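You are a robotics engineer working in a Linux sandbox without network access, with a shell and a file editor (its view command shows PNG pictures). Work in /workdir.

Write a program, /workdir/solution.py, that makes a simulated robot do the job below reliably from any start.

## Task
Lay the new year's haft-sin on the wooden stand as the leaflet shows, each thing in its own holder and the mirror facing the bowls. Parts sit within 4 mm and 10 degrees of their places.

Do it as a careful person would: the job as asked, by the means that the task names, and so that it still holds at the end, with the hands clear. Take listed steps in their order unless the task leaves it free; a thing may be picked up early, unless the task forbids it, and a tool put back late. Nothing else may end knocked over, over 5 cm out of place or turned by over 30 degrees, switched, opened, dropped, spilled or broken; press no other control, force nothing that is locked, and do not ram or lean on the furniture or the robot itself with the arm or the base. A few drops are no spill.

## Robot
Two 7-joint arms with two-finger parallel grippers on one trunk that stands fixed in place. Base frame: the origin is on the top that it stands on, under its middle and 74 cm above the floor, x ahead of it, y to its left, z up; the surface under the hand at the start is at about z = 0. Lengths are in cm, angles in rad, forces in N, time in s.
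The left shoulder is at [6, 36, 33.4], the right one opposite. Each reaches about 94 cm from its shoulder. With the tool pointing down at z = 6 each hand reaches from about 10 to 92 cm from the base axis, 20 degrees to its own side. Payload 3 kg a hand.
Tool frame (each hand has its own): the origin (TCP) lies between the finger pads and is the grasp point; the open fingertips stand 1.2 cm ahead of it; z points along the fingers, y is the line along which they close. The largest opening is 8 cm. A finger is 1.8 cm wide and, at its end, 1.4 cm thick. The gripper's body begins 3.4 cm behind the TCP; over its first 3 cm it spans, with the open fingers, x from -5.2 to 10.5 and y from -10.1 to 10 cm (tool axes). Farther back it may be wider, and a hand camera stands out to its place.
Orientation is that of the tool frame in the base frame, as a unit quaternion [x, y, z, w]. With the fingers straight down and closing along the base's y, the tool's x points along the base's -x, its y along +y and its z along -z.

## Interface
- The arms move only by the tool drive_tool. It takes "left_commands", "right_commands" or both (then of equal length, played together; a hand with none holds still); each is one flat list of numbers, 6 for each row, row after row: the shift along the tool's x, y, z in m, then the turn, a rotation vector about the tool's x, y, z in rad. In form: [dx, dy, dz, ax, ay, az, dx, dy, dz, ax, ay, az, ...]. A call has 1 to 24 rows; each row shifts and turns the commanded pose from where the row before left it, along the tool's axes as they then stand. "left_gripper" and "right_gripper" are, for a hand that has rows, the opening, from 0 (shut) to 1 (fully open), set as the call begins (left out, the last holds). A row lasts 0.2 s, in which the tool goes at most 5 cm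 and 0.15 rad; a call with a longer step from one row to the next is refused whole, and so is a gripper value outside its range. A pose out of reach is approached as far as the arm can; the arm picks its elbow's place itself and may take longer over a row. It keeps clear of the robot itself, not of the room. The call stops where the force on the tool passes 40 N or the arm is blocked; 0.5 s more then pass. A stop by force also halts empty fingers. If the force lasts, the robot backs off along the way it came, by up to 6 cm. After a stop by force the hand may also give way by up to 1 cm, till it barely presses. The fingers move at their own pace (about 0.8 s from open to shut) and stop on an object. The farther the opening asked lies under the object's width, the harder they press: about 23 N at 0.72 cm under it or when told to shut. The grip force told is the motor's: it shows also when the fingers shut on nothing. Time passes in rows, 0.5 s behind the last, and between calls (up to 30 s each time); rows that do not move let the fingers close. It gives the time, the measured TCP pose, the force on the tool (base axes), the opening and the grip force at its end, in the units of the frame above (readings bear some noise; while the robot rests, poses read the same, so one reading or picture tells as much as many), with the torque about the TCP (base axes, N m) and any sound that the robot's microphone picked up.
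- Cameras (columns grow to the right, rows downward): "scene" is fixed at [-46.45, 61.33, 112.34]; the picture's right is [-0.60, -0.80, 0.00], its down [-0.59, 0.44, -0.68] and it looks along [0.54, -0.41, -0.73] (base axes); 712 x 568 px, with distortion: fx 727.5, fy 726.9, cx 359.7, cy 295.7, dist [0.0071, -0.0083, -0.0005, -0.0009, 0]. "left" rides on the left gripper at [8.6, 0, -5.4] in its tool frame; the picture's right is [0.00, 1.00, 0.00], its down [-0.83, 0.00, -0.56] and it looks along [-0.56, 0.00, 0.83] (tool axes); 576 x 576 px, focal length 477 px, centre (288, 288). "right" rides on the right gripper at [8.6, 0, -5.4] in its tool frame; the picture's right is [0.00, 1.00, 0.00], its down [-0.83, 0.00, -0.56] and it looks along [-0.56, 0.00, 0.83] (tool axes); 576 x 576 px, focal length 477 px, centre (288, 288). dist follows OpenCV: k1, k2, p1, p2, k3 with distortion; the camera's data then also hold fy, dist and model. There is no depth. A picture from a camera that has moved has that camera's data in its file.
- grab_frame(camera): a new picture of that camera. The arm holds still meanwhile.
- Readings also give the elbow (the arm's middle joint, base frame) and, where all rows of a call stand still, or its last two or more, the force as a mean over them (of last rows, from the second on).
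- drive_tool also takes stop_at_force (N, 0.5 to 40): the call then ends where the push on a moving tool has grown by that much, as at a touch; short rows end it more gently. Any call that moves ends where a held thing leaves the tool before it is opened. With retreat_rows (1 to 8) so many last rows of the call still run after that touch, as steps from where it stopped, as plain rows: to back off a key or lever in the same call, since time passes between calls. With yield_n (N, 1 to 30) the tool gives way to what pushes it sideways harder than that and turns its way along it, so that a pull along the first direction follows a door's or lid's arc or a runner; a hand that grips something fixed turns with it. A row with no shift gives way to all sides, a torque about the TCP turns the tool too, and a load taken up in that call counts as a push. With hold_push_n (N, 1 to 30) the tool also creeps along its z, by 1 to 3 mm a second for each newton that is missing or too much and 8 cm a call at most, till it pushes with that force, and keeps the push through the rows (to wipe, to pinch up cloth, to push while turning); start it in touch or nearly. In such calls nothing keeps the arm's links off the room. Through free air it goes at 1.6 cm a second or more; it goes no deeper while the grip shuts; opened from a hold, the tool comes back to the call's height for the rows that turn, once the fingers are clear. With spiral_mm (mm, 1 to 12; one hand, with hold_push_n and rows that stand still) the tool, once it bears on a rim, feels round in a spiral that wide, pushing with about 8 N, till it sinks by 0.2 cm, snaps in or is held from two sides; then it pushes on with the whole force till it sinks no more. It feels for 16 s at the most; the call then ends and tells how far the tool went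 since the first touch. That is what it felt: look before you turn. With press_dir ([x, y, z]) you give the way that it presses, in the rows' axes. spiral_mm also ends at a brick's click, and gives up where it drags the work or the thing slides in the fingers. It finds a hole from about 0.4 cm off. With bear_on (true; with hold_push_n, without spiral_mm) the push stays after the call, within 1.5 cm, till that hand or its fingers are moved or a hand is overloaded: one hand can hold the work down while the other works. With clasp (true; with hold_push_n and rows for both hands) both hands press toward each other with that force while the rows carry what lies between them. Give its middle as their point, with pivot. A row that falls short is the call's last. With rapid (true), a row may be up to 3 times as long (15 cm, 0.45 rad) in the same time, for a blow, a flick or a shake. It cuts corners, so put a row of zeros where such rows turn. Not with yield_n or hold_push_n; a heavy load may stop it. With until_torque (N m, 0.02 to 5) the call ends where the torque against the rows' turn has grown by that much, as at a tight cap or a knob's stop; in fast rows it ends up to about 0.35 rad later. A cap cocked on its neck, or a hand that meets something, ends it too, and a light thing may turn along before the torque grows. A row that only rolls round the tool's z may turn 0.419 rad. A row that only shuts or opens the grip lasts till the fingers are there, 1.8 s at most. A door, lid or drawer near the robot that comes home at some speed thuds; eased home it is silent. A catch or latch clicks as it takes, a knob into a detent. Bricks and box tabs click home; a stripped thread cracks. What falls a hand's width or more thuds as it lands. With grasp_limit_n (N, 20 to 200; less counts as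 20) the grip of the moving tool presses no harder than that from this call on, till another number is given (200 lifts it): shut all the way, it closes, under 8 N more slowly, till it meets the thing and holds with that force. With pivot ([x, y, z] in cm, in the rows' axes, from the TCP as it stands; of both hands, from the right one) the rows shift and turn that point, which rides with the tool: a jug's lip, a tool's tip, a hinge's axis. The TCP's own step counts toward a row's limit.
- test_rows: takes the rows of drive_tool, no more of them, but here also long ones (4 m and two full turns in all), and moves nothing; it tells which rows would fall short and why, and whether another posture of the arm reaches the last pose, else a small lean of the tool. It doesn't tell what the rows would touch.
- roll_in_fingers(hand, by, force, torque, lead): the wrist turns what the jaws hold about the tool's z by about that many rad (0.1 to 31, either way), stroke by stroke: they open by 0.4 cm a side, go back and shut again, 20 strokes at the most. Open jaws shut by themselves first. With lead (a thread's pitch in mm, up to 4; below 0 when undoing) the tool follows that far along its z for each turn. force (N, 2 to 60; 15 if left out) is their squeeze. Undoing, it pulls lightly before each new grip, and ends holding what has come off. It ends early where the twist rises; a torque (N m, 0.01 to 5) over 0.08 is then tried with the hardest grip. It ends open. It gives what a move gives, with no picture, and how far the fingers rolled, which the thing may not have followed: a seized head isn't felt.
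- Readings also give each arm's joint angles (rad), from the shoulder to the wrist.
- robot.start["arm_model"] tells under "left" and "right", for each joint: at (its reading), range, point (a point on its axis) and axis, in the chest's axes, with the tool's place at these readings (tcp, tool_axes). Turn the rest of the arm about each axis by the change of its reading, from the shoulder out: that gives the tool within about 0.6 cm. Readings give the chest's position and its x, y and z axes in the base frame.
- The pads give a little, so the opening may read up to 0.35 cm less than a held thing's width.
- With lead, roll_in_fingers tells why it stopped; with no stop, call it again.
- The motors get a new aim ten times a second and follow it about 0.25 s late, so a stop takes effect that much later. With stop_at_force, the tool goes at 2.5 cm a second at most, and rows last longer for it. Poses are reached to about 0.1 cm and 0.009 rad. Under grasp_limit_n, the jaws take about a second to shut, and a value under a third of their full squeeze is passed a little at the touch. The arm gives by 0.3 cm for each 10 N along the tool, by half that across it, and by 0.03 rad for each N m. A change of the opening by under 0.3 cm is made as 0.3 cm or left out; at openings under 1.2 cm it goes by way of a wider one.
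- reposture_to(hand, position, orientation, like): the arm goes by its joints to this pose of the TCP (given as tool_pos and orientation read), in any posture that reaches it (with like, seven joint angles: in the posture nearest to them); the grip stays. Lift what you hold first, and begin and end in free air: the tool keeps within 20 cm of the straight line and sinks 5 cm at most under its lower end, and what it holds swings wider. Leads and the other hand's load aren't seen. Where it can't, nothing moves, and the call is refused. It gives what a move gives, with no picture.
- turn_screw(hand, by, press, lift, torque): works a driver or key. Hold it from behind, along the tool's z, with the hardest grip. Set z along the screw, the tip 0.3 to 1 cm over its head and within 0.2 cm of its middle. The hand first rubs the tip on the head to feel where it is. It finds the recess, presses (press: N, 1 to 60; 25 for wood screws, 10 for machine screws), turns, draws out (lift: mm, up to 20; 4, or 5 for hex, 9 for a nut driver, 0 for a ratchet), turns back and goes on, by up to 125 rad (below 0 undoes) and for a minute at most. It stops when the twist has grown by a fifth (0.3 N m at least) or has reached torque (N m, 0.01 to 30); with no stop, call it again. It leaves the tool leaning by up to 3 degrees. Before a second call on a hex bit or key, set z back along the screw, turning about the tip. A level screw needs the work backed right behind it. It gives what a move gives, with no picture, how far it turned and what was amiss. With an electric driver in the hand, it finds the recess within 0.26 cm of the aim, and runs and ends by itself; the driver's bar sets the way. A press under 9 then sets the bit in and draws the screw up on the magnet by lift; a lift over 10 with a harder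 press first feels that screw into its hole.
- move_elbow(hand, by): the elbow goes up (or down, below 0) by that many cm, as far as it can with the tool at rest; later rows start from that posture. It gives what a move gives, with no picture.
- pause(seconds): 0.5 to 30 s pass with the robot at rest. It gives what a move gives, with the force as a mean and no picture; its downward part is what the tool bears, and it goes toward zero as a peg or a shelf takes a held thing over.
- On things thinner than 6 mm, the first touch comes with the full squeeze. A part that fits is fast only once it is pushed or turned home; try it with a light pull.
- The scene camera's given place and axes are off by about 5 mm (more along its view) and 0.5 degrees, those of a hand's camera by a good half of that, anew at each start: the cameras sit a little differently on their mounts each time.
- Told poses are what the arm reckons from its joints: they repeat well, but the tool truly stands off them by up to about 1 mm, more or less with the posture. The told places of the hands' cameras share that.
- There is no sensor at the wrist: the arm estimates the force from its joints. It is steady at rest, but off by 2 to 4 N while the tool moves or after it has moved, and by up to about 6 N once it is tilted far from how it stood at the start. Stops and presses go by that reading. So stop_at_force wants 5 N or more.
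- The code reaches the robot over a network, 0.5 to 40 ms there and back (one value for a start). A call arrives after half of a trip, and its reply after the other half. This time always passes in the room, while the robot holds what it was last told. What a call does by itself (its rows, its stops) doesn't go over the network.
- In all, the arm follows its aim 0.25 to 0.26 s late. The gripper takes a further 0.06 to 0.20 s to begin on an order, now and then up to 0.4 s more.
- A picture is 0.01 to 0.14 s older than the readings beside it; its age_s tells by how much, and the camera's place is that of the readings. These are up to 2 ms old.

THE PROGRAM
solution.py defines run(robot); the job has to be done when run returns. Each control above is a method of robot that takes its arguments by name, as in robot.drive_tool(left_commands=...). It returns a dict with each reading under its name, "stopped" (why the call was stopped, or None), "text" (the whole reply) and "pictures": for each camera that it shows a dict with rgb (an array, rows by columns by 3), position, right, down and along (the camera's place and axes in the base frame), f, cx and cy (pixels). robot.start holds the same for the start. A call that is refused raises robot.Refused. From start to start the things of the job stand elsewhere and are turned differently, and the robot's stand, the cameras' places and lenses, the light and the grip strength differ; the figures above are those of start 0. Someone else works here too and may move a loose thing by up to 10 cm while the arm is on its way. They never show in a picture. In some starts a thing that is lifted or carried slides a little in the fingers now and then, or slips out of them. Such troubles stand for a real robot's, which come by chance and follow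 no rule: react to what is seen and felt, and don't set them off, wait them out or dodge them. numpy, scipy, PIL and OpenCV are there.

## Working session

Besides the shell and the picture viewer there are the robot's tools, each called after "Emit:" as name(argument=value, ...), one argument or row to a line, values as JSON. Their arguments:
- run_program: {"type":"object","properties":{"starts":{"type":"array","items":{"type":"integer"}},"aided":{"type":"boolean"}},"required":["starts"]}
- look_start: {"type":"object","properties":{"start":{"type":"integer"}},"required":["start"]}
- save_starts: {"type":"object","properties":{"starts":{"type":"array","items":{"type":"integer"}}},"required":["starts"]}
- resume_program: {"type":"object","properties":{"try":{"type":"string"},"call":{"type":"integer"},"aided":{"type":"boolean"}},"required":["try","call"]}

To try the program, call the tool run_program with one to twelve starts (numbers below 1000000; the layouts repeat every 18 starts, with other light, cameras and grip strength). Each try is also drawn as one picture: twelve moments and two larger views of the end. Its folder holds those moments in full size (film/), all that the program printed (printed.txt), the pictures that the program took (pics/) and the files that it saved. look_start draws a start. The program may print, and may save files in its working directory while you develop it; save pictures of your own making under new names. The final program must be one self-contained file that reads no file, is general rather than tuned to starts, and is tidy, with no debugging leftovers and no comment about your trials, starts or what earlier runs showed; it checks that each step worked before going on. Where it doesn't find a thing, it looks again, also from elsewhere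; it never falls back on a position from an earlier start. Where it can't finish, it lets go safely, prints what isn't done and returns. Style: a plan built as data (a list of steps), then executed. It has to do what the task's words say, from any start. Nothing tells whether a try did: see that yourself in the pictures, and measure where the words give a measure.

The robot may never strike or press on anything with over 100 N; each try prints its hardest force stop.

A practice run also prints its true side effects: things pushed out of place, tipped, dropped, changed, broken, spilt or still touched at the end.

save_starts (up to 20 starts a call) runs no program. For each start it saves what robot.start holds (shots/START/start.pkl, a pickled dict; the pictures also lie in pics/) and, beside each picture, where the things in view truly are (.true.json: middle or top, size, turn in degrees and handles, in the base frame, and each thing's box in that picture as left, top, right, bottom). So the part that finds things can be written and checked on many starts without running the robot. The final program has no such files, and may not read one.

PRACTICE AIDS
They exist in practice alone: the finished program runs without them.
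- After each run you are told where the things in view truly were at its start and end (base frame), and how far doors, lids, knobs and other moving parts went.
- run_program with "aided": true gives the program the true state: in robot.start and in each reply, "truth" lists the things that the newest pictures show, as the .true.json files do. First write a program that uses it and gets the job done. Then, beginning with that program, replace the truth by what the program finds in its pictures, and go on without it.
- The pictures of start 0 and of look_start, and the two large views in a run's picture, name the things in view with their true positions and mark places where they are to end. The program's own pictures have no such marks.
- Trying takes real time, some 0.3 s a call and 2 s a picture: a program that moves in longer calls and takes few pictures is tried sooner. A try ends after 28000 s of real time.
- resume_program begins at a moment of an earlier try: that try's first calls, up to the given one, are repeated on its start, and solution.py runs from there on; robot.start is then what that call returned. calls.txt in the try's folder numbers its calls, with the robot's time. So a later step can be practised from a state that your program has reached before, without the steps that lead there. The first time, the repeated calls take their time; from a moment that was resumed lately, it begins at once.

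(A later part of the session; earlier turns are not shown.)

```bash
cd /workdir/dev; cat p4_find.py p5_route.py
```

```text
# ------------------------------------------------------------------------------ finding things

FOUND = 0.4                        # the least quality of a sighting that counts


def likely_frames(views, masks, kind, count):
    """The places on the table where the kind's colours match best."""
    shares = {}
    for colour, points in kind.marks.items():
        for z in np.unique(points[:, 2]):
            hits = 0
            for view, mask in zip(views, masks):
                known = mask * view.telling(colour)
                hits = hits + view.laid_flat(np.dstack([view.colour(colour) * known, known]), z)
            shares[colour, z] = (hits[..., 0] + 0.03) / (hits[..., 1] + 0.1)
    headings = [0.0] if kind.round else np.arange(-180, 180, 5) * DEG
    scores = np.ones((len(headings), *MAP_CELLS), np.float32)
    for score, yaw in zip(scores, headings):
        for colour, points in kind.marks.items():
            cells = np.rint(moved(pose(turn=(0, 0, yaw)), points)[:, :2] / CELL).astype(int)
            share = sum(np.roll(shares[colour, z], -cell, (0, 1)) for cell, z in zip(cells, points[:, 2]))
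            score *= (share / len(points)) ** (1 / len(kind.marks))
    best = scores.max(0)
    standing_out = cv2.GaussianBlur(best, (0, 0), 1) - 0.6 * cv2.GaussianBlur(best, (0, 0), 4 / CELL)
    frames = []
    for _ in range(count):
        row, column = np.unravel_index(np.argmax(standing_out), MAP_CELLS)
        if standing_out[row, column] < 0.15:
            break
        place = (MAP_CORNER[0] + row * CELL, MAP_CORNER[1] + column * CELL, 0)
        frames.append(pose(place, (0, 0, headings[np.argmax(scores[:, row, column])])))
        cv2.circle(standing_out, (int(column), int(row)), int(3 / CELL), 0, -1)
    return frames


def likeness(view, thing):
    """How well the colours at the thing's marks bear it out: 0 to 1, and 0 if they are hidden."""
    kind, shares = thing.kind, []
    for colour, points in kind.marks.items():
        pixels = view.project(moved(thing.frame, points))
        known = sample(view.mask() * view.telling(colour), pixels) > 0.99
        if known.mean() < 0.3:
            return 0.0
        shares.append(min(1.0, 1.2 * sample(view.colour(colour), pixels)[known].mean()))
    rough = np.abs(np.diff(sample(view.brightness, pixels)[known])).mean()
    unlike = max(0.0, kind.rough[0] - rough, rough - kind.rough[1])
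    return np.prod(shares) ** (1 / len(shares)) / (1 + (unlike / 0.04) ** 2)


def measured(views, thing, things, spread, pivot=None):
    """The thing as its outline in the views places it."""
    masks = [view.mask_for(thing, things) for view in views]
    fit = fit_outline(views, masks, thing.kind, thing.frame, spread, pivot)
    seen = replace(thing, frame=fit.frame, agreed=fit.agreed)
    seen.quality = (max(likeness(view, seen) for view in views)
                    * min(1.0, fit.agreed / thing.kind.crisp) * min(1.0, fit.seen / 0.35))
    return seen


def remeasured(views, thing, things, across):
    """The thing where it rests, if it is no farther than this from where it was thought to be."""
    if lies(thing.frame):
        return measured(views, thing, things, (across, across, 0.1, 0, 0.05, 0.2), axial(thing))
    swaying = {"mirror": (0, 0.07, 0.05), "candle": (0.02, 0.02, 0)}.get(thing.name, (0, 0, 0))
    return measured(views, thing, things, (across, across, 0, *swaying))


def axial(thing):
    """A level frame in the middle of a thing, with x the way that it is tilted."""
    return pose(thing.middle, np.arctan2(thing.frame[1, 2], thing.frame[0, 2]) * UP)


def contained(view, thing):
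    """One if the thing's colour ends at its outline, down to zero if it goes on all round."""
    if not thing.kind.round or len(thing.kind.marks) > 1:
        return 1.0
    points, normals = view.outline(thing.frame, [thing.kind.hull])
    outside = view.project(moved(thing.frame, points)) + 3 * normals
    return np.clip(1.1 - 2 * sample(view.colour(*thing.kind.marks), outside).mean(), 0, 1)


def turned_away(views, mirror):
    """Whether the views show the mirror's dark back on the side where its glass should be."""
    points = moved(mirror.frame, grid([0], np.linspace(-3, 3, 5), [5, 7, 9, 11]))
    votes = 0.0
    for view in views:
        toward = view.frame[:3, 3] - points.mean(0)
        back = sample(view.colour("plum") * view.mask(), view.project(points)).mean()
        votes -= (back > 0.7) * (toward @ mirror.frame[:3, 0]) / np.linalg.norm(toward)
    return votes > 0.25


def grounded(frame, things):
    """The frame, lifted onto what is there to stand on."""
    floors = [thing.kind.floor for thing in things
              if thing.solids()[0].distance(np.array([*frame[:2, 3], 0.3])) < 0]
    return shifted(frame, max(floors, default=0.0) * UP)


def hiding(views, things):
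    """Masks for the views that leave out these things."""
    return [view.mask([moved(thing.frame, thing.kind.hull) for thing in things]) for view in views]


def sightings(views, name, things):
    """Upright things of this kind that the views may show."""
    kind = KINDS[name]
    deceiving = [thing for thing in things if thing.name in ("leaflet", "mirror") and kind.round]
    found = []
    for frame in likely_frames(views, hiding(views, deceiving), kind, kind.count + 3):
        guess = Thing(name, grounded(frame, things) if kind.grip else frame)
        spread = (1, 1, 0, 0, 0, 0) if kind.round else (1.2, 1.2, 0, 0, 0, 4 * DEG)
        for view in sorted(views, key=lambda view: -likeness(view, guess))[:3]:
            if likeness(view, guess):
                seen = measured([view], guess, things, spread)
                seen.quality *= contained(view, seen) * view.shows(seen) ** 2 if kind.grip else 1
                found.append(seen)
    return found


def find(views, names, things):
    """The best sightings of these kinds, no two in the same place nor in one that is taken."""
    found = []
    seen = [thing for name in names if views for thing in sightings(views, name, things)]
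    for thing in sorted(seen, key=lambda thing: -thing.quality):
        rivals = [other for other in things + found if (other.kind.grip > 0) == (thing.kind.grip > 0)]
        if (thing.quality > FOUND and sum(other.name == thing.name for other in rivals) < thing.kind.count
                and all(np.linalg.norm((other.place - thing.place)[:2]) > 3 for other in rivals)):
            found.append(thing)
    return found


def fallen_guesses(views, name, things):
    """Poses in which a thing of this kind may lie where the views show its colour."""
    kind = KINDS[name]
    masks = hiding(views, [thing for thing in things if not thing.kind.floor])
    for fall in kind.falls:
        rest = pose(turn=(0, fall * DEG, 0)) @ pose(-kind.middle)
        rest = shifted(rest, -moved(rest, kind.hull)[:, 2].min() * UP)
        marks = {colour: np.round(moved(rest, points) / CELL) * CELL for colour, points in kind.marks.items()}
        turns = np.arange(0, 360, 45 if kind.stout else 180) * DEG
        for frame in likely_frames(views, masks, replace(kind, marks=marks, round=False), 2):
            for turn in turns:
                yield Thing(name, grounded(frame, things) @ pose(turn=turn * UP) @ rest)


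def find_anyhow(views, name, things):
    """The best sighting of a thing of this kind, upright or fallen, in several views; or None."""
    found = []
    for guess in [*find(views, [name], things), *fallen_guesses(views, name, things)]:
        showing = [view for view in views if view.shows(guess, things) > 0.6]
        if len(showing) > 1:
            for spread in (1.0, 1.0, 0.4, 0.15, 0.2, 0.3), (0.3, 0.3, 0.2, 0.05, 0.1, 0.1):
                pivot = axial(guess) if guess.kind.round else guess.frame
                guess = measured(showing, guess, things, spread if guess.kind.falls else spread[:3] + (0,) * 3, pivot)
            found.append(guess)
    return max((thing for thing in found if thing.quality > FOUND), key=lambda thing: thing.agreed, default=None)


# ------------------------------------------------------------------------------ planning a transfer

TRAVEL_HEIGHT = 30.0               # of the empty hand, over everything on the table
ENTRY = 6.0                        # the last stretch to a grasp goes along the fingers
PLAY = 1.5                         # how much wider than the thing the jaws open
HAND_ROOM, LINK_ROOM, CARRY_ROOM = 0.35, 1.0, 1.8      # the least clearances
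CARRY_STEPS = 10
LEAN_COST = 4.0                    # for each rad of lean
ALL_YAWS = np.arange(-180, 180, 4) * DEG
RIGHTING_LEANS = np.arange(-84, 37, 8) * DEG           # at which a fallen thing may be taken up


@dataclass
class Route:
    """How one arm takes a thing from where it stands to its goal."""
    arm: Arm
    joints: np.ndarray             # the posture over the thing
    carry: np.ndarray              # stances from over the thing to over the goal
    path: np.ndarray               # all the tool's poses, from over the thing to clear of the goal
    cost: float


def jaw_yaw(frame, kind):
    """The yaw, up to half a turn, at which the jaws lie right for a thing; None if any will do."""
    if lies(frame):
        return np.arctan2(frame[1, 2], frame[0, 2])
    return None if kind.round else heading(frame) + np.pi / 2


def grasp_pose(frame, kind, yaw, lean):
    """Where the tool takes a thing, with the fingertips off the ground."""
    tool = backed(tool_pose([*moved(frame, kind.grip * UP[None])[0], yaw, lean]), kind.short)
    room = moved(tool, finger_points(0))[:, 2].min() - moved(frame, kind.hull)[:, 2].min()
    return shifted(tool, max(0.0, HAND_ROOM + 0.05 - room) * UP)


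def backed(tool, by):
    return shifted(tool, -by * tool[..., :3, 2])


def at_height(tool, z):
    return shifted(tool, np.multiply.outer(z - tool[..., 2, 3], UP))


def way_out(tool):
    """Poses (..., n, 4, 4) that take an open hand from a grasp to the travel height."""
    entry = backed(tool, ENTRY)
    heights = np.linspace(entry[..., 2, 3], TRAVEL_HEIGHT, 4)
    return np.stack([backed(tool, ENTRY / 2), *[at_height(entry, z) for z in heights]], -3)


def skyline(solids):
    """For each cell of the table's map, the height that keeps clear of the solids."""
    rows, columns = (corner + CELL * np.arange(count) for corner, count in zip(MAP_CORNER, MAP_CELLS))
    heights = np.full(MAP_CELLS, CARRY_ROOM)
    for solid in solids:
        centre, size = solid.frame[:3, 3], np.linalg.norm(solid.span) + solid.grown + CARRY_ROOM
        near = np.ix_(np.abs(rows - centre[0]) < size, np.abs(columns - centre[1]) < size)
        top = centre[2] + np.abs(solid.frame[2, :3]) @ solid.span + solid.grown
        if 0 < top and 2 * centre[2] - top < TRAVEL_HEIGHT:
            over = solid.distance(grid(rows[near[0]], columns[near[1]], centre[2:])) < CARRY_ROOM
            heights[near] = np.maximum(heights[near], (top + CARRY_ROOM) * over.reshape(heights[near].shape))
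    return heights


def carries(arm, starts, ends, load, heights):
    """The lowest level ways between stances, round the arm's foot or nearer to it."""
    foot = complex(*arm.chain.shoulder[:2])
    first, last = (stances[:, 0] + 1j * stances[:, 1] - foot for stances in (starts, ends))
    part = np.linspace(0, 1, 3 * CARRY_STEPS + 1)[:, None]
    straight = first + part * (last - first)
    arc = (abs(first) + part * (abs(last) - abs(first))) * np.exp(
        1j * (np.angle(first) + part * (np.angle(last) - np.angle(first))))
    ways = []
    for bulge in (arc, straight, straight * (1 - part * (1 - part))):
        way = np.swapaxes(starts + part[..., None] * (ends - starts), 0, 1)
        way[..., 0], way[..., 1], way[..., 2] = (bulge.T + foot).real, (bulge.T + foot).imag, 0
        points = moved(tool_pose(way), load)
        cells = np.clip(np.rint((points[..., :2] - MAP_CORNER) / CELL).astype(int), 0, np.array(MAP_CELLS) - 1)
        needed = (heights[cells[..., 0], cells[..., 1]] - points[..., 2]).max((1, 2))
        way[..., 2] = np.maximum(needed, np.maximum(starts[:, 2], ends[:, 2]) + 3)[:, None]
        ways.append(way[:, ::3])
    ways = np.array(ways)
    return ways[np.argmin(ways[:, :, 0, 2] + np.arange(3)[:, None], 0), np.arange(len(starts))]


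def squeeze(room, least, ample):
    """What it costs to have only this much room: nothing if it is ample, endless under the least."""
    return np.where(room < least, np.inf, 3 * np.clip((ample - room) / (ample - least), 0, 1) ** 2)


def crowding(own, world):
    """What an arm's tight room costs; the robot guards its own parts, so there it may be tried."""
    return squeeze(own, -1.0, 5) + 6 * np.maximum(0, LINK_ROOM - own) + squeeze(world, LINK_ROOM, 5)


def roomy_stances(frame, held, yaws, lean, gap, solids):
    """The stances at which the open hand fits round a thing, and what their tightness costs."""
    stances = np.array([(0, 0, 0, yaw, lean) for yaw in yaws])
    stances[:, :3] = frame[:3, 3] - tool_pose(stances)[:, :3, :3] @ held[:3, 3]
    room = np.min([clearance(moved(backed(tool_pose(stances), by), hand_points(gap)), solids)
                   for by in np.linspace(0, ENTRY, 3)], 0)
    sectors = np.array_split(np.arange(len(yaws)), min(18, len(yaws)))
    best = [sector[np.argmax(room[sector])] for sector in sectors if room[sector].max() > HAND_ROOM]
    return stances[best], squeeze(room[best], HAND_ROOM, 1.6)


def footholds(arm, stances, costs, solids):
    """The postures in which the arm reaches the stances: each one's stance, joints and cost."""
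    index, q = arm.chain.postures(tool_pose(stances))
    costs = costs[index] + 2 * arm.chain.strain(q) + crowding(*arm.chain.room(q, *solids))
    return stances[index], q, costs


def routes_with(arm, picks, places, load, solids, heights):
    """The routes that one arm has between roomy stances."""
    chain = arm.chain
    picks, pick_q, pick_cost = footholds(arm, *picks, solids)
    places, place_q, place_cost = footholds(arm, *places, solids)
    costs = pick_cost[:, None] + place_cost + 0.3 * np.abs(pick_q[:, None] - place_q).sum(2)
    order = np.argsort(costs, None)[:np.isfinite(costs).sum()]
    for batch in range(0, min(len(order), 240), 40):
        i, j = np.tile(np.unravel_index(order[batch:batch + 40], costs.shape), 2)
        starts, ends = picks[i], places[j]
        turn = wrapped(ends[:, 3] - starts[:, 3])
        ends[:, 3] = starts[:, 3] + turn - 2 * np.pi * np.sign(turn) * (np.arange(len(i)) >= len(i) / 2)
        carry = carries(arm, starts, ends, load, heights)
        grasp, release = tool_pose(starts)[:, None], tool_pose(ends)[:, None]
        rising, rises = chain.follow(pick_q[i], way_out(grasp[:, 0]))
        onward = np.concatenate([tool_pose(carry), release, way_out(release[:, 0])], 1)
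        carrying, arrives = chain.follow(pick_q[i], onward)
        q = np.concatenate([rising, carrying], 1)
        good = np.flatnonzero(rises & arrives & (carry[:, 0, 2] < TRAVEL_HEIGHT + 5))
        if len(good):
            cost = (costs[i, j][good] + 2 * chain.strain(q[good]).max(1) + 0.15 * carry[good, 0, 2]
                    + crowding(*chain.room(q[good], *solids)).max(1))
            path = np.concatenate([way_out(grasp[:, 0])[:, -4::-1], grasp, onward[:, :-3], onward[:, -1:]], 1)
            found = [Route(arm, rising[k, -1], carry[k], path[k], c) for k, c in zip(good, cost) if c < np.inf]
            if found:
                return found
    return []


def holds(thing, goal):
    """Ways to hold a thing, the plainest first: cost, then yaws and lean at it and at the goal.

    A fallen thing is stood up by a change of the lean on the way.
    """
    kind = thing.kind
    yaws = [jaw_yaw(frame, kind) for frame in (thing.frame, goal)]
    righting = tilt(thing.frame) if lies(thing.frame) and not lies(goal) else 0.0
    found = []
    for lean in RIGHTING_LEANS if righting else np.array(kind.leans) * DEG:
        for half in (0.0,) if yaws[0] is None else (0.0, np.pi):
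            first, last = (ALL_YAWS if yaw is None else [yaw + half] for yaw in yaws)
            leans = np.array([lean, lean + righting * np.cos(half)])
            if -95 * DEG < leans[1] < 60 * DEG:
                cost = LEAN_COST * (np.abs(leans - kind.leans[0] * DEG) + np.maximum(leans, 0)).max()
                found.append((cost, first, leans[0], last, leans[1]))
    return sorted(found, key=lambda hold: hold[0])


def plan_routes(arms, thing, goal, things):
    """The ways to bring the thing to the goal, the best first."""
    kind, routes = thing.kind, []
    low = [TABLE] + [solid for other in things if other is not thing for solid in other.solids()]
    standing = WALL + MAST + low
    heights = skyline(standing + [solid for arm in arms for solid in arm.chain.foot])
    for cost, pick_yaws, pick_lean, place_yaws, place_lean in holds(thing, goal):
        if routes and min(route.cost for route in routes) < 5 + cost:
            break
        frame = thing.frame if lies(thing.frame) else pose(thing.place, heading(thing.frame) * UP)
        held = np.linalg.inv(grasp_pose(frame, kind, pick_yaws[0], pick_lean)) @ frame
        load = np.vstack([hand_points(kind.width)[::2], *[solid.at(held).filling() for solid in kind.solids]])
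        picks = roomy_stances(frame, held, pick_yaws, pick_lean, kind.width + PLAY, standing)
        places = roomy_stances(goal, held, place_yaws, place_lean, kind.width + PLAY, standing)
        for arm, idle in zip(arms, arms[::-1]) if len(picks[0]) and len(places[0]) else ():
            solids = MAST + idle.chain.solids(idle.parked), WALL, low
            routes += [replace(route, cost=route.cost + cost)
                       for route in routes_with(arm, picks, places, load, solids, heights)]
    return sorted(routes, key=lambda route: route.cost)


def free_spots(arms, thing, things):
    """Poses for the thing on the table with room all round, those handy for both arms first."""
    spots = grid(np.arange(12, 64, 3), np.arange(-57, 58, 3), [0])
    solids = WALL + MAST + [solid for arm in arms for solid in arm.chain.foot]
    solids += [solid for other in things if other is not thing for solid in other.solids()]
    room = clearance(spots[:, None] + 1.5 * UP, solids, enough=12.0)
    reach = np.array([np.linalg.norm(spots[:, :2] - arm.chain.shoulder[:2], axis=1) for arm in arms])
    chosen = []
    for i in np.argsort(np.square((reach - 48) / 12).sum(0) - room):
        if room[i] > 5 and all(np.linalg.norm(spots[i] - spot) > 9 for spot in [thing.place, *chosen]):
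            chosen.append(spots[i])
    return [pose(spot) for spot in chosen[:8]]


def detours(arms, thing, goal, things):
    """Moves, of the thing or of one in its way, after which it can be brought to the goal."""
    loose = [other for other in things if other is thing or other.kind.width > 4 and not other.holder]
    for mover in sorted(loose, key=lambda other: np.linalg.norm(other.place - thing.place))[:4]:
        for spot in free_spots(arms, mover, things):
            after = [replace(other, frame=spot) if other is mover else other for other in things]
            if (plan_routes(arms, mover, spot, things)
                    and plan_routes(arms, after[things.index(thing)], goal, after)):
                yield mover, spot
```

```bash
cd /workdir/dev; cat p6_job.py
```

```text
# ------------------------------------------------------------------------------ doing the job

# Views of the table, for the left hand and mirrored for the right: target, distance, yaw, lean.
SURVEY = [((50, 16, 0), 58, 0, -15), ((18, 18, 0), 55, 0, -45), ((18, 56, 0), 55, 40, -35),
          ((50, 52, 0), 58, 10, -15)]
STAND_VIEWS = [(70, -22), (0, -5), (-90, -15), (-160, -28)]
SEARCH = [((x, y, 0), 45, yaw, lean) for x in (10, 35, 58) for y in (6, 28, 52, 70)
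          for yaw, lean in ((-60, -15), (60, -55))]
WATCH = [(side * yaw, lean) for yaw in range(0, 181, 20) for lean in (12, 0) for side in (1, -1)]
FIXTURES = ("stand", "leaflet", "rack", "egg rest")
MOVABLE = [name for name, kind in KINDS.items() if kind.grip]
HOVER = 2.5                        # of a foot over its holder, where both are measured
TOUCH = 6.0                        # N
SEAT_TRIES = [(0, 0), (0, 0), (0, 1), (0, -1), (1, 0), (-1, 0), (0, 2), (0, -2), (2, 0), (-2, 0)]
ATTEMPTS = 5


class Dropped(Trouble):
    pass


class Job:
    def __init__(self, robot):
        self.robot, self.things = robot, []
        readings = dict(robot.start)
        self.arms = [Arm(robot, readings, side) for side in ("left", "right")]

    # -------------------------------------------------------------------------- the empty hand

    def named(self, name):
        return next((thing for thing in self.things if thing.name == name), None)

    def other(self, arm):
        return self.arms[arm is self.arms[0]]

    def obstacles(self, arm):
        idle = self.other(arm)
        unknown = [] if self.named("leaflet") else [box((45, 80), (-90, 90), (0, 27))]
        return (ROOM + unknown + idle.chain.solids(idle.joints)
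                + [solid for thing in self.things for solid in thing.solids()])

    def room_along(self, arm, postures):
        """How much room the whole arm has in each of these postures."""
        return arm.chain.room(postures, self.obstacles(arm))

    def rise(self, arm, height=TRAVEL_HEIGHT):
        if arm.tool[2, 3] < height - 1:
            arm.move([at_height(arm.tool, height)])

    def travel(self, arm, q):
        """Take the empty hand to a posture, over everything on the table."""
        self.rise(arm)
        if arm.gap < OPEN - 0.2:
            arm.set_gap(OPEN)
        start = arm.joints
        if np.abs(start - q).max() < 0.03:
            return
        high = [np.r_[one[0], arm.parked[1:6], one[6]] for one in (start, (start + q) / 2, q)]
        ways = [np.vstack([np.linspace(a, b, int(np.abs(a - b).max() / 0.08) + 2)[1:]
                           for a, b in zip(stops, stops[1:])])
                for stops in ([start, q], [start, high[1], q], [start, high[0], high[2], q])]
        ends = min(self.room_along(arm, np.array([start, q])).min(), 4.0)
        rooms = [min(self.room_along(arm, way).min(), ends - 0.5) for way in ways]
        if max(rooms) < min(1.0, ends - 0.5):
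            raise Trouble(f"the {arm.side} arm has no free way")
        arm.swing(ways[np.argmax(rooms)])

    def park(self, arm):
        self.travel(arm, arm.parked)

    def take_over(self, arm):
        self.park(self.other(arm))

    # -------------------------------------------------------------------------- looking

    def picture(self, arm):
        arm.call("pause", seconds=0.5)
        return View(arm, self.robot.grab_frame(camera=arm.side)["pictures"][arm.side])

    def reach(self, arm, tool, room=2.0):
        """Take the empty hand to a pose, if there is a free way and this much room there."""
        postures = arm.chain.postures(tool[None])[1]
        for q in postures[self.room_along(arm, postures) > room] if len(postures) else ():
            try:
                self.travel(arm, q)
                return True
            except Trouble:
                continue
        return False

    def look_at(self, arm, target, distance, yaw, lean):
        """A list with the view from there, or an empty one if the arm can't get there."""
        self.take_over(arm)
        there = self.reach(arm, viewpoint(target, distance, yaw * arm.sign * DEG, lean * DEG))
        return [self.picture(arm)] if there else []

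    def watch(self, arm, thing):
        """Bring the other hand to where it sees what this one holds; tells whether it could."""
        hand = moved(arm.tool, hand_points(arm.gap))
        solids = [ball(point, 0.5) for point in hand] + arm.chain.solids(arm.joints)[-len(LINK_RADII):]
        solids += [solid for other in self.things if other is not thing and other.kind.grip
                   for solid in other.solids()]
        for yaw, lean in WATCH:
            tool = viewpoint(thing.place + 2 * UP, 38, yaw * DEG, lean * DEG)
            sight = np.linspace(thing.place + UP, moved(tool, CAMERA_AT[None])[0], 20)[2:]
            if ((thing.kind.round or abs(yaw) <= 60) and clearance(sight, solids) > 1.5
                    and self.reach(self.other(arm), tool, room=4.5)):
                return True
        return False

    def sweep(self, arm, outlooks):
        return [view for target, *rest in outlooks
                for view in self.look_at(arm, np.array(target) * (1, arm.sign, 1), *rest)]

    def calibrate(self, arm):
        """Look at the stand from all round, and set the hand's camera right by its holders."""
        stand = self.named("stand")
        views = [view for yaw, lean in STAND_VIEWS
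                 for view in self.look_at(arm, stand.place + STAND_TOP * UP, 42, yaw, lean)]
        fit = calibrate(views, stand) if len(views) > 1 else None
        if not fit or fit.agreed < 0.6:
            raise Trouble("the stand's holders could not be made out")
        stand.frame = arm.stand = fit.frame
        return views

    def missing(self, names):
        return [name for name in names
                if sum(thing.name == name for thing in self.things) < KINDS[name].count]

    def add_found(self, views):
        for names in [*[[name] for name in FIXTURES], ["mirror"], MOVABLE]:
            self.things += find(views, self.missing(names), self.things)

    def survey(self):
        """Find the stand and everything round it."""
        for arm in self.arms:
            self.rise(arm, 40)
        for arm in sorted(self.arms, key=lambda arm: -arm.sign * arm.tool[1, 3]):
            self.park(arm)
        views = [view for arm in self.arms for view in self.sweep(arm, SURVEY)]
        self.things = find(views, ["stand"], [])
        for arm in self.arms[::-1]:
            if not self.things:
                views += self.sweep(arm, SEARCH[8:12])
                self.things = find(views, ["stand"], [])
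        if not self.things:
            raise Trouble("the stand was not found")
        for arm in self.arms[::-1]:
            views += self.calibrate(arm)
        self.add_found(views)
        mirror = self.named("mirror")
        if mirror:
            mirror.frame = mirror.frame @ pose(turn=np.pi * UP * (mirror.frame[0, 0] < 0))
            mirror.frame = mirror.frame @ pose(turn=np.pi * UP * turned_away(views, mirror))

    def search(self, name, near=None):
        """Look over the table from many sides till a thing of this kind shows."""
        outlooks = [(arm, outlook) for arm in self.arms for outlook in SEARCH]
        if near is not None:
            outlooks.sort(key=lambda one: np.linalg.norm(np.array(one[1][0]) * (1, one[0].sign, 1) - near))
        for arm, outlook in outlooks:
            self.add_found(self.sweep(arm, [outlook]))
            if not self.missing([name]):
                return
        raise Trouble(f"the {name} was not found")

    def refresh(self, view):
        """Bring the loose things up to date with a view; gives those that it should show but doesn't."""
        unsure = [thing for thing in self.things if thing.kind.grip and not thing.holder]
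        gone = []
        for thing in unsure[:]:
            if view.shows(thing, self.things) > 0.7:
                seen = measured(view, thing, self.things, standing_spread(thing, 0.5))
                if seen.quality > FOUND:
                    thing.frame = seen.frame
                    unsure.remove(thing)
                else:
                    gone.append(thing)
        sure = [thing for thing in self.things if thing not in unsure]
        for seen in find([view], {thing.name for thing in unsure} | set(self.missing(MOVABLE)), sure):
            thing = min((thing for thing in unsure if thing.name == seen.name), default=None,
                        key=lambda thing: np.linalg.norm(thing.place - seen.place))
            if thing is None:
                self.things.append(seen)
            elif thing in gone or np.linalg.norm(thing.place - seen.place) < 13:
                thing.frame = seen.frame @ pose(turn=np.pi * UP * (seen.frame[:3, 0] @ thing.frame[:3, 0] < 0))
                gone = [other for other in gone if other is not thing]
        return gone

    # -------------------------------------------------------------------------- moving a thing

    def goal(self, holder):
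        return self.named("stand").frame @ pose((HOLDERS[holder].x, HOLDERS[holder].y, STAND_TOP))

    def line_up(self, thing, goal):
        """Bring a hand over the thing in a posture from which it can reach the goal."""
        tried = 0
        for _ in range(4):
            planned = {other: other.place.copy() for other in self.things}
            for route in plan_routes(self.arms, thing, goal, self.things)[tried:tried + 4]:
                self.take_over(route.arm)
                self.travel(route.arm, route.joints)
                if route.arm.can_follow(route.path):
                    break
            else:
                return None
            if thing in self.refresh(self.picture(route.arm)):
                self.things.remove(thing)
                self.search(thing.name, thing.place)
                raise Trouble(f"the {thing.name} was not where it had been seen")
            if all(other in planned and np.linalg.norm(other.place - planned[other]) < 1
                   for other in self.things):
                return route
        raise Trouble(f"the things round the {thing.name} keep moving")

    def pick(self, route, thing):
        """Grasp the thing; gives its frame in the tool's."""
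        arm, kind = route.arm, thing.kind
        yaw, lean = route.carry[0, 3:]

        def grasp():
            turn = 0 if kind.round else wrapped(2 * (heading(thing.frame) + np.pi / 2 - yaw)) / 2
            return tool_pose(grasp_stances(thing.frame, kind, [yaw + turn], lean)[0])

        entry = backed(grasp(), ENTRY)
        arm.move([at_height(entry, TRAVEL_HEIGHT), entry], gap=kind.width + PLAY)
        seen = measured(self.picture(arm), thing, self.things, standing_spread(thing, 0.4))
        if seen.quality < FOUND:
            raise Trouble(f"the {thing.name} is not under the hand")
        thing.frame = seen.frame
        arm.move([backed(grasp(), ENTRY - 1)])
        if not arm.drive([grasp()], stop_at_force=10):
            arm.set_gap(0)
        if not self.holds(arm, thing):
            self.let_go(arm, thing)
            raise Trouble(f"the fingers did not get hold of the {thing.name}")
        held = np.linalg.inv(arm.tool) @ thing.frame
        return shifted(held, (0, -(held[:3, 3] + kind.grip * held[:3, 2])[1], 0))

    def holds(self, arm, thing):
        return 0.6 * thing.kind.width < arm.gap < thing.kind.width + 0.4

    def check_grip(self, arm, thing):
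        if not self.holds(arm, thing):
            raise Trouble(f"the fingers do not hold the {thing.name}")

    def carry(self, route, thing, held):
        arm = route.arm
        way = tool_pose(route.carry)
        arm.move([at_height(arm.tool, way[0, 2, 3])], stride=1.5)
        self.check_grip(arm, thing)
        arm.move(way, stride=3.0, swing=0.1)
        self.check_grip(arm, thing)

    def stand_shift(self, view, goal):
        """The move that takes the stand from where it was thought to be to where the view shows it."""
        stand = self.named("stand")
        seen = measured(view, replace(stand, frame=view.arm.stand), self.things, (0.15, 0.15, 0.08, 0, 0, 0.2 * DEG), goal)
        return seen.frame @ np.linalg.inv(stand.frame)

    def sight_in_hand(self, arm, thing, held, goal, watched):
        """Measure the held thing against the stand; gives its frame in the tool's, and the goal."""
        view, more = self.picture(arm), []
        thing.frame = view.tool @ held
        shift = self.stand_shift(view, goal) if goal[2, 3] > 1 else np.eye(4)
        if watched:
            more = [self.picture(self.other(arm))]
            more[0].screens += [*view.screens, moved(view.tool, HAND_BODY)]
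            more[0].told = shift @ np.linalg.inv(self.stand_shift(more[0], goal)) @ more[0].told
        jaws = pose(view.tool[:3, 3], np.arctan2(-view.tool[0, 1], view.tool[1, 1]) * UP)
        thing.frame = measured(view, thing, self.things, thing.kind.slide, jaws, more).frame
        return np.linalg.inv(view.tool) @ thing.frame, shift @ goal

    def seat(self, route, thing, held, goal, rim):
        """Lower the thing inside a rim of this height, and feel that it stands on the bottom."""
        arm, planned, seen, watched = route.arm, tool_pose(route.carry[-1]), goal, False
        for aside in SEAT_TRIES[:4 if thing.kind.width > 4 else None]:
            arm.move([tool_for(planned, held, shifted(seen, (rim + HOVER) * UP), thing.kind)], stride=2.0)
            thing.frame = arm.tool @ held
            watched = watched or (thing.kind.watched and rim > 0 and self.watch(arm, thing))
            held, seen = self.sight_in_hand(arm, thing, held, goal, watched)
            aim = seen @ pose((*np.multiply(aside, thing.kind.leeway), 0))
            arm.move([tool_for(planned, held, shifted(aim, (rim + 0.7) * UP), thing.kind)], stride=0.8)
            seated = shifted(arm.tool, aim[:3, 3] - (arm.tool @ held)[:3, 3])
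            touched = arm.drive([shifted(seated, (rim + 0.5) * UP), shifted(seated, -0.6 * UP)],
                                stride=0.15, stop_at_force=TOUCH)
            self.check_grip(arm, thing)
            thing.frame = arm.tool @ held
            if touched and thing.place[2] < seen[2, 3] + np.clip(rim / 2, 0.3, 0.6):
                return self.take_over(arm)
            arm.move([shifted(arm.tool, 1.0 * UP)])
        raise Trouble(f"the {thing.name} does not go down into its place")

    def let_go(self, arm, thing):
        arm.set_gap(thing.kind.width + PLAY)
        arm.move([backed(arm.tool, ENTRY)], stride=1.0)

    def sits(self, view, thing, goal):
        seen = measured(view, thing, self.things, (0.3, 0.3, 0.15, *thing.kind.slide[4:5] * 2, 0))
        thing.frame = seen.frame
        return (seen.quality > FOUND and np.linalg.norm(seen.place - goal[:3, 3]) < 0.4
                and tilt(seen.frame) < 7 * DEG)

    def put_back(self, route, thing, grasp):
        """Take the thing back along its way and set it down where the hand took it up."""
        arm, way = route.arm, tool_pose(route.carry)
        nearest = np.argmin(np.linalg.norm(way[:, :2, 3] - arm.tool[:2, 3], axis=1))
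        arm.drive([at_height(arm.tool, way[nearest, 2, 3]), *way[nearest::-1], shifted(grasp, 2.5 * UP)],
                  stride=2.0, swing=0.1)
        arm.drive([shifted(grasp, -1.0 * UP)], stride=0.15, stop_at_force=TOUCH)

    def bring(self, route, thing, goal, rim=0.0):
        """Take the thing to the goal; tells whether it is then seen standing there."""
        arm = route.arm
        held = self.pick(route, thing)
        grasp = arm.tool
        try:
            self.carry(route, thing, held)
            self.seat(route, thing, held, goal, rim)
        except Trouble:
            if self.holds(arm, thing):
                self.put_back(route, thing, grasp)
                thing.frame = grasp @ held
                self.let_go(arm, thing)
            else:
                self.things.remove(thing)
                raise Dropped(f"the {thing.name} slipped out") from None
            raise
        self.let_go(arm, thing)
        return self.sits(self.picture(arm), thing, goal)

    def free_spots(self, thing):
        """Places on the table with room all round, those that are handy for both arms first."""
        spots = grid(np.arange(12, 64, 4), np.arange(-56, 57, 4), [0])
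        solids = ROOM[1:] + [solid for arm in self.arms for solid in arm.chain.foot]
        solids += [solid for other in self.things if other is not thing for solid in other.solids()]
        room = clearance(spots[:, None] + 1.5 * UP, solids, enough=12.0)
        reach = np.array([np.linalg.norm(spots[:, :2] - arm.chain.shoulder[:2], axis=1) for arm in self.arms])
        worth = room - np.square((reach - 48) / 12).sum(0)
        chosen = []
        for i in np.argsort(-worth):
            if room[i] > 5 and all(np.linalg.norm(spots[i] - spot) > 9 for spot in [thing.place, *chosen]):
                chosen.append(spots[i])
        return [pose(spot) for spot in chosen[:8]]

    def make_way(self, thing, goal):
        """Set the thing, or one that stands in its way, down where it can be dealt with."""
        loose = [other for other in self.things if other.kind.width > 4 and not other.holder]
        for mover in sorted(loose, key=lambda other: np.linalg.norm(other.place - thing.place))[:3]:
            for spot in self.free_spots(mover):
                after = [replace(other, frame=spot) if other is mover else other for other in self.things]
                if plan_routes(self.arms, after[self.things.index(thing)], goal, after):
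                    route = self.line_up(mover, spot)
                    if route:
                        return self.bring(route, mover, spot)
        raise Trouble(f"no arm can bring the {thing.name} to its place")

    def lay(self, name, holder):
        if not any(thing.name == name and not thing.holder for thing in self.things):
            self.search(name)
        goal = self.goal(holder)
        thing = min((thing for thing in self.things if thing.name == name and not thing.holder),
                    key=lambda thing: np.linalg.norm(thing.place - goal[:3, 3]))
        route = self.line_up(thing, goal)
        if route is None:
            self.make_way(thing, goal)
            route = self.line_up(thing, goal)
        if route is None:
            raise Trouble(f"no arm can bring the {thing.name} to its place")
        self.bring(route, thing, goal, HOLDERS[holder].top - STAND_TOP)
        thing.holder = holder


def standing_spread(thing, across):
    """How a thing that stands may differ from where it was last seen."""
    if thing.name == "mirror":
        return across, across, 0, 0, 4 * DEG, 3 * DEG
    return across, across, 0, 0, 0, 0


def tool_for(planned, held, goal, kind):
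    """The tool pose, turned like the planned one, that sets what it holds upright at the goal."""
    if kind.round:
        axis = (planned @ held)[:3, 2]
        tool = pose(turn=np.cross(axis, UP) / np.sinc(np.arccos(min(axis[2], 1)) / np.pi)) @ planned
        return shifted(tool, goal[:3, 3] - (tool @ held)[:3, 3])
    return goal @ np.linalg.inv(held)


def run(robot):
    job = Job(robot)
    job.survey()
    for step in PLAN:
        for _ in range(3):
            try:
                job.lay(step["thing"], step["holder"])
                break
            except Dropped:
                break
            except Trouble:
                pass
    for arm in job.arms:
        job.park(arm)
```

```bash
cd /workdir/dev; cat tracer.py wrapper.py sm.sh build.sh; cat devlib.py; cat t_park.py t_find.py; cat o2.txt | tail
```

```text
# dev-only tracing of hs.Job
import sys,pickle,traceback,time,numpy as np,cv2
sys.path.insert(0,'/workdir/dev')
import hs
from hs import *
from devlib import NAMES,draw,vec
LOG=open('trace.txt','w'); VIEWS=[]; STATE={'truth':[],'n':0}
def say(*a): print(*a,file=LOG,flush=True)
class Spy:
    def __init__(s,r): s._r=r; s.start=r.start; s.Refused=r.Refused
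    def __getattr__(s,n):
        f=getattr(s._r,n)
        def g(**k):
            r=f(**k); STATE['n']+=1
            if n=='grab_frame': STATE['truth']=r.get('truth') or []; STATE['pic']=r['pictures'][k['camera']]
            if n=='test_rows' and 'fall short' in r['text']: say('   test_rows:',r['text'][:300].replace('\n',' '))
            if r.get('time'): STATE['t']=r['time']
            if 'left the tool' in (r.get('stopped') or ''): say('   DROP at',r['left_tool_pos'] if 'left_commands' in k else r['right_tool_pos'])
            if r.get('stopped') and not k.get('stop_at_force')==TOUCH: say('   stopped',n,r['stopped'][:150])
            return r
        return g
def true_err(th):
    c=th.frame[:3,3]+th.frame[:3,2]*{'mirror':8.3,'candle':5.5}.get(th.name,0)
    tr=[t for t in STATE['truth'] if NAMES.get(t['name'])==th.name]
    if not tr: return ''
    t=min(tr,key=lambda t:np.linalg.norm(np.array(t['centre'])-c))
    return 'err %s truetilt %s'%(np.r_[c[:2]-t['centre'][:2],th.place[2]-t['foot_top_z'][0]],t['tilt'])
def wrap(cls,name,before=None,after=None):
    f=getattr(cls,name)
    def g(*a,**k):
        if before: before(*a,**k)
        r=f(*a,**k)
        if after: after(r,*a,**k)
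        return r
    setattr(cls,name,g)
def keep(v,job,arm):
    v.n=len(VIEWS); VIEWS.append(dict(side=arm.side,pic=STATE['pic'],gap=arm.gap,mount=arm.camera_mount,fix=arm.camera_fix.copy(),truth=STATE['truth'],fits=[],things=[(t.name,t.frame.copy(),t.holder) for t in job.things],tool=arm.tool))
wrap(Job,'picture',after=keep)
def meas(r,view,thing,things,spread,pivot=None,more=()):
    caller=sys._getframe(2).f_code.co_name
    if caller not in('sightings','refresh'):
        for w in [view,*more]: VIEWS[w.n]['fits'].append((caller,r.name,thing.frame.copy(),view.frame@np.linalg.inv(view.frame)@camera_frame(VIEWS[w.n]['pic'])@np.linalg.inv(w.told)@r.frame))
        d=vec(np.linalg.inv(thing.frame if pivot is None else pivot)@r.frame@np.linalg.inv(thing.frame)@(thing.frame if pivot is None else pivot))
        if r.name!='stand' or abs(d[:3]).max()>.15: say(f'   v{view.n} {caller} {r.name} q{r.quality:.2f} change {d} tilt {tilt(r.frame)/DEG:.1f}',true_err(r) if r.name!='stand' else '')
wrap(hs,'measured',after=meas)
wrap(Job,'survey',after=lambda r,job:say('survey t',STATE['t'],[(t.name,round(t.quality,2)) for t in job.things if t.quality<.7],'missing',job.missing(KINDS),vec(job.named('stand').frame),*[vec(a.camera_fix) for a in job.arms]))
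wrap(Job,'lay',before=lambda job,n,h:say('LAY',n,h,'t',STATE['t'],'call',STATE['n']))
wrap(Job,'search',before=lambda job,*a:say('  SEARCH',a))
wrap(Job,'line_up',after=lambda r,job,th,g:say('  route',r and (r.arm.side,r.carry[0],r.carry[-1],round(r.cost,1))))
wrap(Job,'pick',after=lambda r,job,route,th:say('  held',vec(r)[:3],'gap',route.arm.gap))
def drove(r,arm,path,**k):
    if k.get('stop_at_force')==TOUCH: say('   touch miss',arm.tool[:3,3]-path[-1][:3,3],'gap',arm.gap)
wrap(Job,'watch',after=lambda r,job,arm,th:say('  watch',r,job.other(arm).tool[:3,3]))
wrap(Job,'sits',after=lambda r,*a:say('  sits',r))
wrap(Job,'make_way',before=lambda *a:say('  MAKE WAY'))
wrap(Arm,'drive',after=drove)
oi=Trouble.__init__
def ti(s,*a): say('  TROUBLE',*a,'t',STATE.get('t'),'call',STATE['n']); oi(s,*a)
Trouble.__init__=ti
def run(robot):
    STATE['t']=0
    t0=time.process_time()
    try: hs.run(Spy(robot))
    except Exception: say(traceback.format_exc()[-700:]); print(traceback.format_exc()[-150:])
    say('END t',STATE.get('t'),'cpu',time.process_time()-t0); pickle.dump(VIEWS,open('views.pkl','wb'))
import sys; sys.path.insert(0,'/workdir/dev')
from tracer import run
#!/bin/bash
# short summary of traces: sm.sh 013
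for d in /workdir/runs/$1_*; do echo "== $(basename $d) $(tail -1 $d/trace.txt | cut -c1-40) touches $(grep -c 'touch miss' $d/trace.txt)"; grep -E "^LAY|TROUBLE|DROP|SEARCH|MAKE|sits False|watch False|Error|test_rows|stopped" $d/trace.txt | awk '/^LAY/{l=$0;next}{if(l!=""){print l;l=""};print}' | cut -c1-${2:-150} | head -${3:-25}; done
#!/bin/bash
cd /workdir/dev; cat p[0-9]_*.py > hs.py
import pickle,sys,glob,cv2,numpy as np,time
sys.path.insert(0,'/workdir/dev')
import hs
from hs import *
from dump import load,sheet
np.set_printoptions(precision=2,suppress=True,linewidth=170)
NAMES={'sumac bowl':'sumac','samanu bowl':'samanu','coin bowl':'coins','oleaster bowl':'oleaster','vinegar bowl':'vinegar','garlic bowl':'garlic','wheatgrass bowl':'wheatgrass','small apple':'apple','brass mirror':'mirror','red taper candle':'candle','blue wooden egg':'blue egg','yellow wooden egg':'yellow egg','leaflet':'leaflet','candle holder':'rack','egg rest':'egg rest','wooden stand':'stand'}
class FakeArm:
    def __init__(s,side,tool,pic):
        s.side=side; s.gap=8.0; s.camera_fix=np.eye(4); s.camera_mount=np.linalg.inv(tool)@camera_frame(pic); s.white=np.full(3,5.2,"f4")
def views_of(s):
    L=load(s); arms={}; V=[]
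    for v in L:
        if v['side'] not in arms: arms[v['side']]=FakeArm(v['side'],v['tool'],v['pic'])
        w=View(arms[v['side']],v['pic']); w.tag=v['tag']; w.truth=v['truth']; V.append(w)
    T=[]
    for v in L:
        for x in v['truth']:
            if not any(x['name']==t['name'] and np.allclose(x['centre'],t['centre'],atol=.5) for t in T): T.append(x)
    return arms,V,pickle.load(open("/workdir/dev/lay.pkl","rb"))[s%18]
def draw(v,items,scale=1,crop=None,mask=None):
    im=v.rgb.astype("u1")
    if mask is not None: im[mask<.5]//=2
    im=cv2.resize(im,None,fx=scale,fy=scale,interpolation=cv2.INTER_CUBIC); allp=[]
    for frame,shapes in items:
        p,n=v.outline(frame,shapes,3); uv=(v.project(moved(frame,p))+.5)*scale-.5; allp.append(uv)
        for u in uv:
            if abs(u).max()<5000: cv2.circle(im,(int(round(u[0])),int(round(u[1]))),0 if scale<2 else 1,(255,0,255),-1)
    if crop:
        uv=np.vstack(allp); c=(uv.min(0)+uv.max(0))/2
        im=cv2.getRectSubPix(im,(crop,crop),(float(int(c[0])),float(int(c[1]))))
    return im
def vec(F): return np.r_[F[:3,3],Rotation.from_matrix(F[:3,:3]).as_rotvec()/DEG]
def true_frame(t):
    n=NAMES[t['name']]; F=pose((t['centre'][0],t['centre'][1],t['foot_top_z'][0]),(0,0,(t['yaw']+90)*DEG if not KINDS[n].round else 0))
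    if n=='leaflet': F=F@pose((-9.65,0,0))
    return F
def calibrated(s):
    FX=pickle.load(open('/workdir/dev/fx.pkl','rb')); arms,V,T=views_of(s)
    for side in arms: arms[side].camera_fix=FX[s,side]
    return arms,V,pickle.load(open("/workdir/dev/lay.pkl","rb"))[s%18]
def old_views(run):
    B=pickle.load(open(f'/workdir/runs/{run}_start12/log.pkl','rb')); fx=np.load('/workdir/dev/ba1.npy'); out=[]
    for b in B:
        if b['cam']=='scene': out.append(None); continue
        st=b['st']; side=b['cam']; tool=pose(st[side+'_tool_pos'],Rotation.from_quat(st[side+'_orientation']).as_rotvec())
        a=FakeArm(side,tool,b['pic']); f=fx[:6] if side=='right' else fx[6:12]; a.camera_fix=pose(f[:3],f[3:]); a.gap=st[side+'_finger_gap']
        out.append(View(a,b['pic']))
    return out
def run_views(run):
    L=pickle.load(open(glob.glob(f'/workdir/runs/{run}*/views.pkl')[0],'rb')); V=[]; white={}
    for v in L:
        a=FakeArm(v['side'],np.eye(4),v['pic']); a.camera_mount=v['mount']; a.camera_fix=v['fix']; a.gap=v['gap']; a.white=white.get(v['side'],a.white)
        w=View(a,v['pic']); white[v['side']]=a.white; w.d=v; w.truth=v['truth']; w.things=[Thing(n,f,1,h) for n,f,h in v['things']]; V.append(w)
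    return V
def show_fits(V,idx,cols=3,scale=1,out='a.png'):
    sheet([draw(V[i],[(f[3],KINDS[f[1]].outlines) for f in V[i].d['fits']],scale) for i in idx],cols,1,out)
from t_plan import *
from multiprocessing import Pool
def go(a):
    s,parked=a
    arms,things=setup(s); stand=[t for t in things if t.name=='stand'][0]; out=[]; cs=[]
    if parked:
        for arm in arms: arm.parked=np.array(parked)
    for step in PLAN:
        c=[t for t in things if t.name==step['thing'] and not t.holder]
        if not c: continue
        h=HOLDERS[step['holder']]; goal=stand.frame@pose((h.x,h.y,STAND_TOP)); th=min(c,key=lambda t:np.linalg.norm(t.place-goal[:3,3]))
        rs=plan_routes(arms,th,goal,things)
        if rs: cs.append(rs[0].cost)
        else:
            t0=time.time(); d=next(detours(arms,th,goal,things),None)
            out.append(f'{s}:{th.name[:4]}({th.place[0]:.0f},{th.place[1]:.0f})'+(f'>{"" if d[0] is th else d[0].name[:4]}({d[1][0,3]:.0f},{d[1][1,3]:.0f})' if d else '**FAIL')+f'{time.time()-t0:.0f}s')
            if d: d[0].frame=d[1]
        th.frame=goal; th.holder=step['holder']
    return out,cs
if __name__=='__main__':
  for parked in eval(sys.argv[1]):
    t0=time.time()
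    with Pool(2) as p: R=p.map(go,[(s,parked) for s in (eval(sys.argv[2]) if len(sys.argv)>2 else range(18))],1)
    print(parked,'%.0fs'%(time.time()-t0),'mean cost %.2f'%np.mean(sum([r[1] for r in R],[])),*sum([r[0] for r in R],[]),flush=True)
from devlib import *
ROUND=[n for n,k in KINDS.items() if k.round]
for s in map(int,sys.argv[1:]):
    arms,V,T=calibrated(s); W=[v for v in V if v.tag=='survey']; t0=time.time()
    things=[]; msg=[]
    orig=hs.sightings; ALL=[]
    def spy(*a):
        r=orig(*a); ALL.extend(r); return r
    hs.sightings=spy
    for group in (['stand'],['leaflet'],['rack'],['egg rest'],['mirror'],ROUND):
        things+=find(W,group,things)
    hs.sightings=orig
    for n in KINDS:
        tr=[true_frame(t) for t in T if NAMES[t['name']]==n]; got=[t for t in things if t.name==n]
        if len(got)<KINDS[n].count: msg.append(f'**MISSING {n}')
        def err(t): return min([np.linalg.norm(t.place-f[:3,3]) for f in tr]+[99])
        for g in got:
            dy=0 if g.kind.round or not tr else wrapped(heading(g.frame)-heading(tr[0]))/DEG
            false=max([t.quality for t in ALL if t.name==n and err(t)>2]+[0]) if tr else 0
            if err(g)>.35 or 2<abs(dy)<178 or g.quality<.55 or false>g.quality-.3: msg.append(f'{n}: q{g.quality:.2f} e{err(g):.2f} dy{dy:.0f} false{false:.2f}')
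    print(s,'%.1fs'%(time.time()-t0),' | '.join(msg))
9 15s mir l0 h26 c5 | can l0 h14 c3 | can l0 h16 c3 | whe l-58 h8 c3 | app l-36 h16 c7 | gar r0 h18 c8 | yel l-24 h9 c8 | blu r-12 h18 c5 | sam r-12 h9 c5 | sum r-12 h11 c6 | vin r0 h8 c3 | ole r0 h9 c3 | coi l0 h12 c4
10 20s mir r0 h20 c4 | can l0 h14 c2 | can l0 h15 c3 | whe r-58 h8 c3 | app r0 h15 c8 | gar r-36 h16 c7 | yel l-12 h9 c7 | blu r-24 h18 c7 | sam r-24 h8 c7 | sum l-12 h9 c6 | vin l0 h8 c3 | ole l-36 h12 c8 | coi r-12 h12 c7
11 24s mir l0 h26 c5 | can l0 h14 c2 | can r0 h15 c5 | whe l-58 h8 c4 | app l-24 h16 c9 | gar r-48 h16 c9 | yel r-12 h18 c10 | blu r0 h18 c7 | sam r0 h8 c5 | sum l-12 h11 c4 | vin r-36 h10 c8 | ole l-24 h9 c7 | coi l-24 h13 c12
12 16s mir l0 h20 c4 | can r0 h14 c2 | can l0 h14 c3 | whe l-58 h16 c4 | app l-36 h16 c8 | gar r-36 h15 c8 | yel r0 h11 c4 | blu l0 h9 c5 | sam r0 h8 c2 | sum l-12 h11 c6 | ole r-24 h10 c6 | coi r-12 h12 c5
13 16s mir l-12 h24 c6 | can l0 h14 c3 | can l0 h22 c6 | whe l-58 h20 c5 | app l-48 h16 c8 | gar l0 h17 c8 | yel r0 h11 c4 | blu r-12 h12 c6 | sam r0 h8 c2 | sum r0 h11 c3 | vin l0 h8 c2 | ole r0 h11 c6
14 13s mir l0 h20 c4 | can l0 h14 c4 | can l0 h15 c4 | app l0 h18 c5 | gar l0 h8 c4 | yel r0 h8 c4 | blu r0 h20 c8 | sam l-12 h10 c7 | sum r0 h9 c2 | vin l0 h8 c2 | ole r0 h12 c3 | coi l-12 h9 c6
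15 20s mir r0 h20 c4 | can r0 h14 c2 | can r0 h17 c4 | whe l-58 h8 c3 | app l-24 h16 c7 | gar r-36 h16 c7 | yel l0 h16 c8 | blu r-12 h17 c8 | sam r0 h8 c3 | sum l-12 h11 c6 | vin r-24 h8 c6 | ole r-24 h9 c7 | coi l-24 h33 c17
16 16s mir l0 h20 c4 | can r0 h14 c3 | can l0 h20 c5 | whe l-58 h20 c5 | app l0 h18 c6 | gar r-24 h17 c7 | yel r0 h8 c4 | blu r-12 h18 c6 | sam r0 h8 c6 | sum r-36 h11 c9 | vin l0 h8 c3 | ole r-12 h10 c6 | coi l0 h12 c3
17 16s mir l0 h26 c4 | can l0 h14 c2 | can l0 h18 c3 | whe r-62 h8 c4 | app l-24 h16 c8 | yel r-12 h8 c6 | blu r0 h18 c7 | sam r0 h8 c2 | sum r-36 h24 c12 | ole r-12 h11 c7 | coi r-48 h13 c10
```

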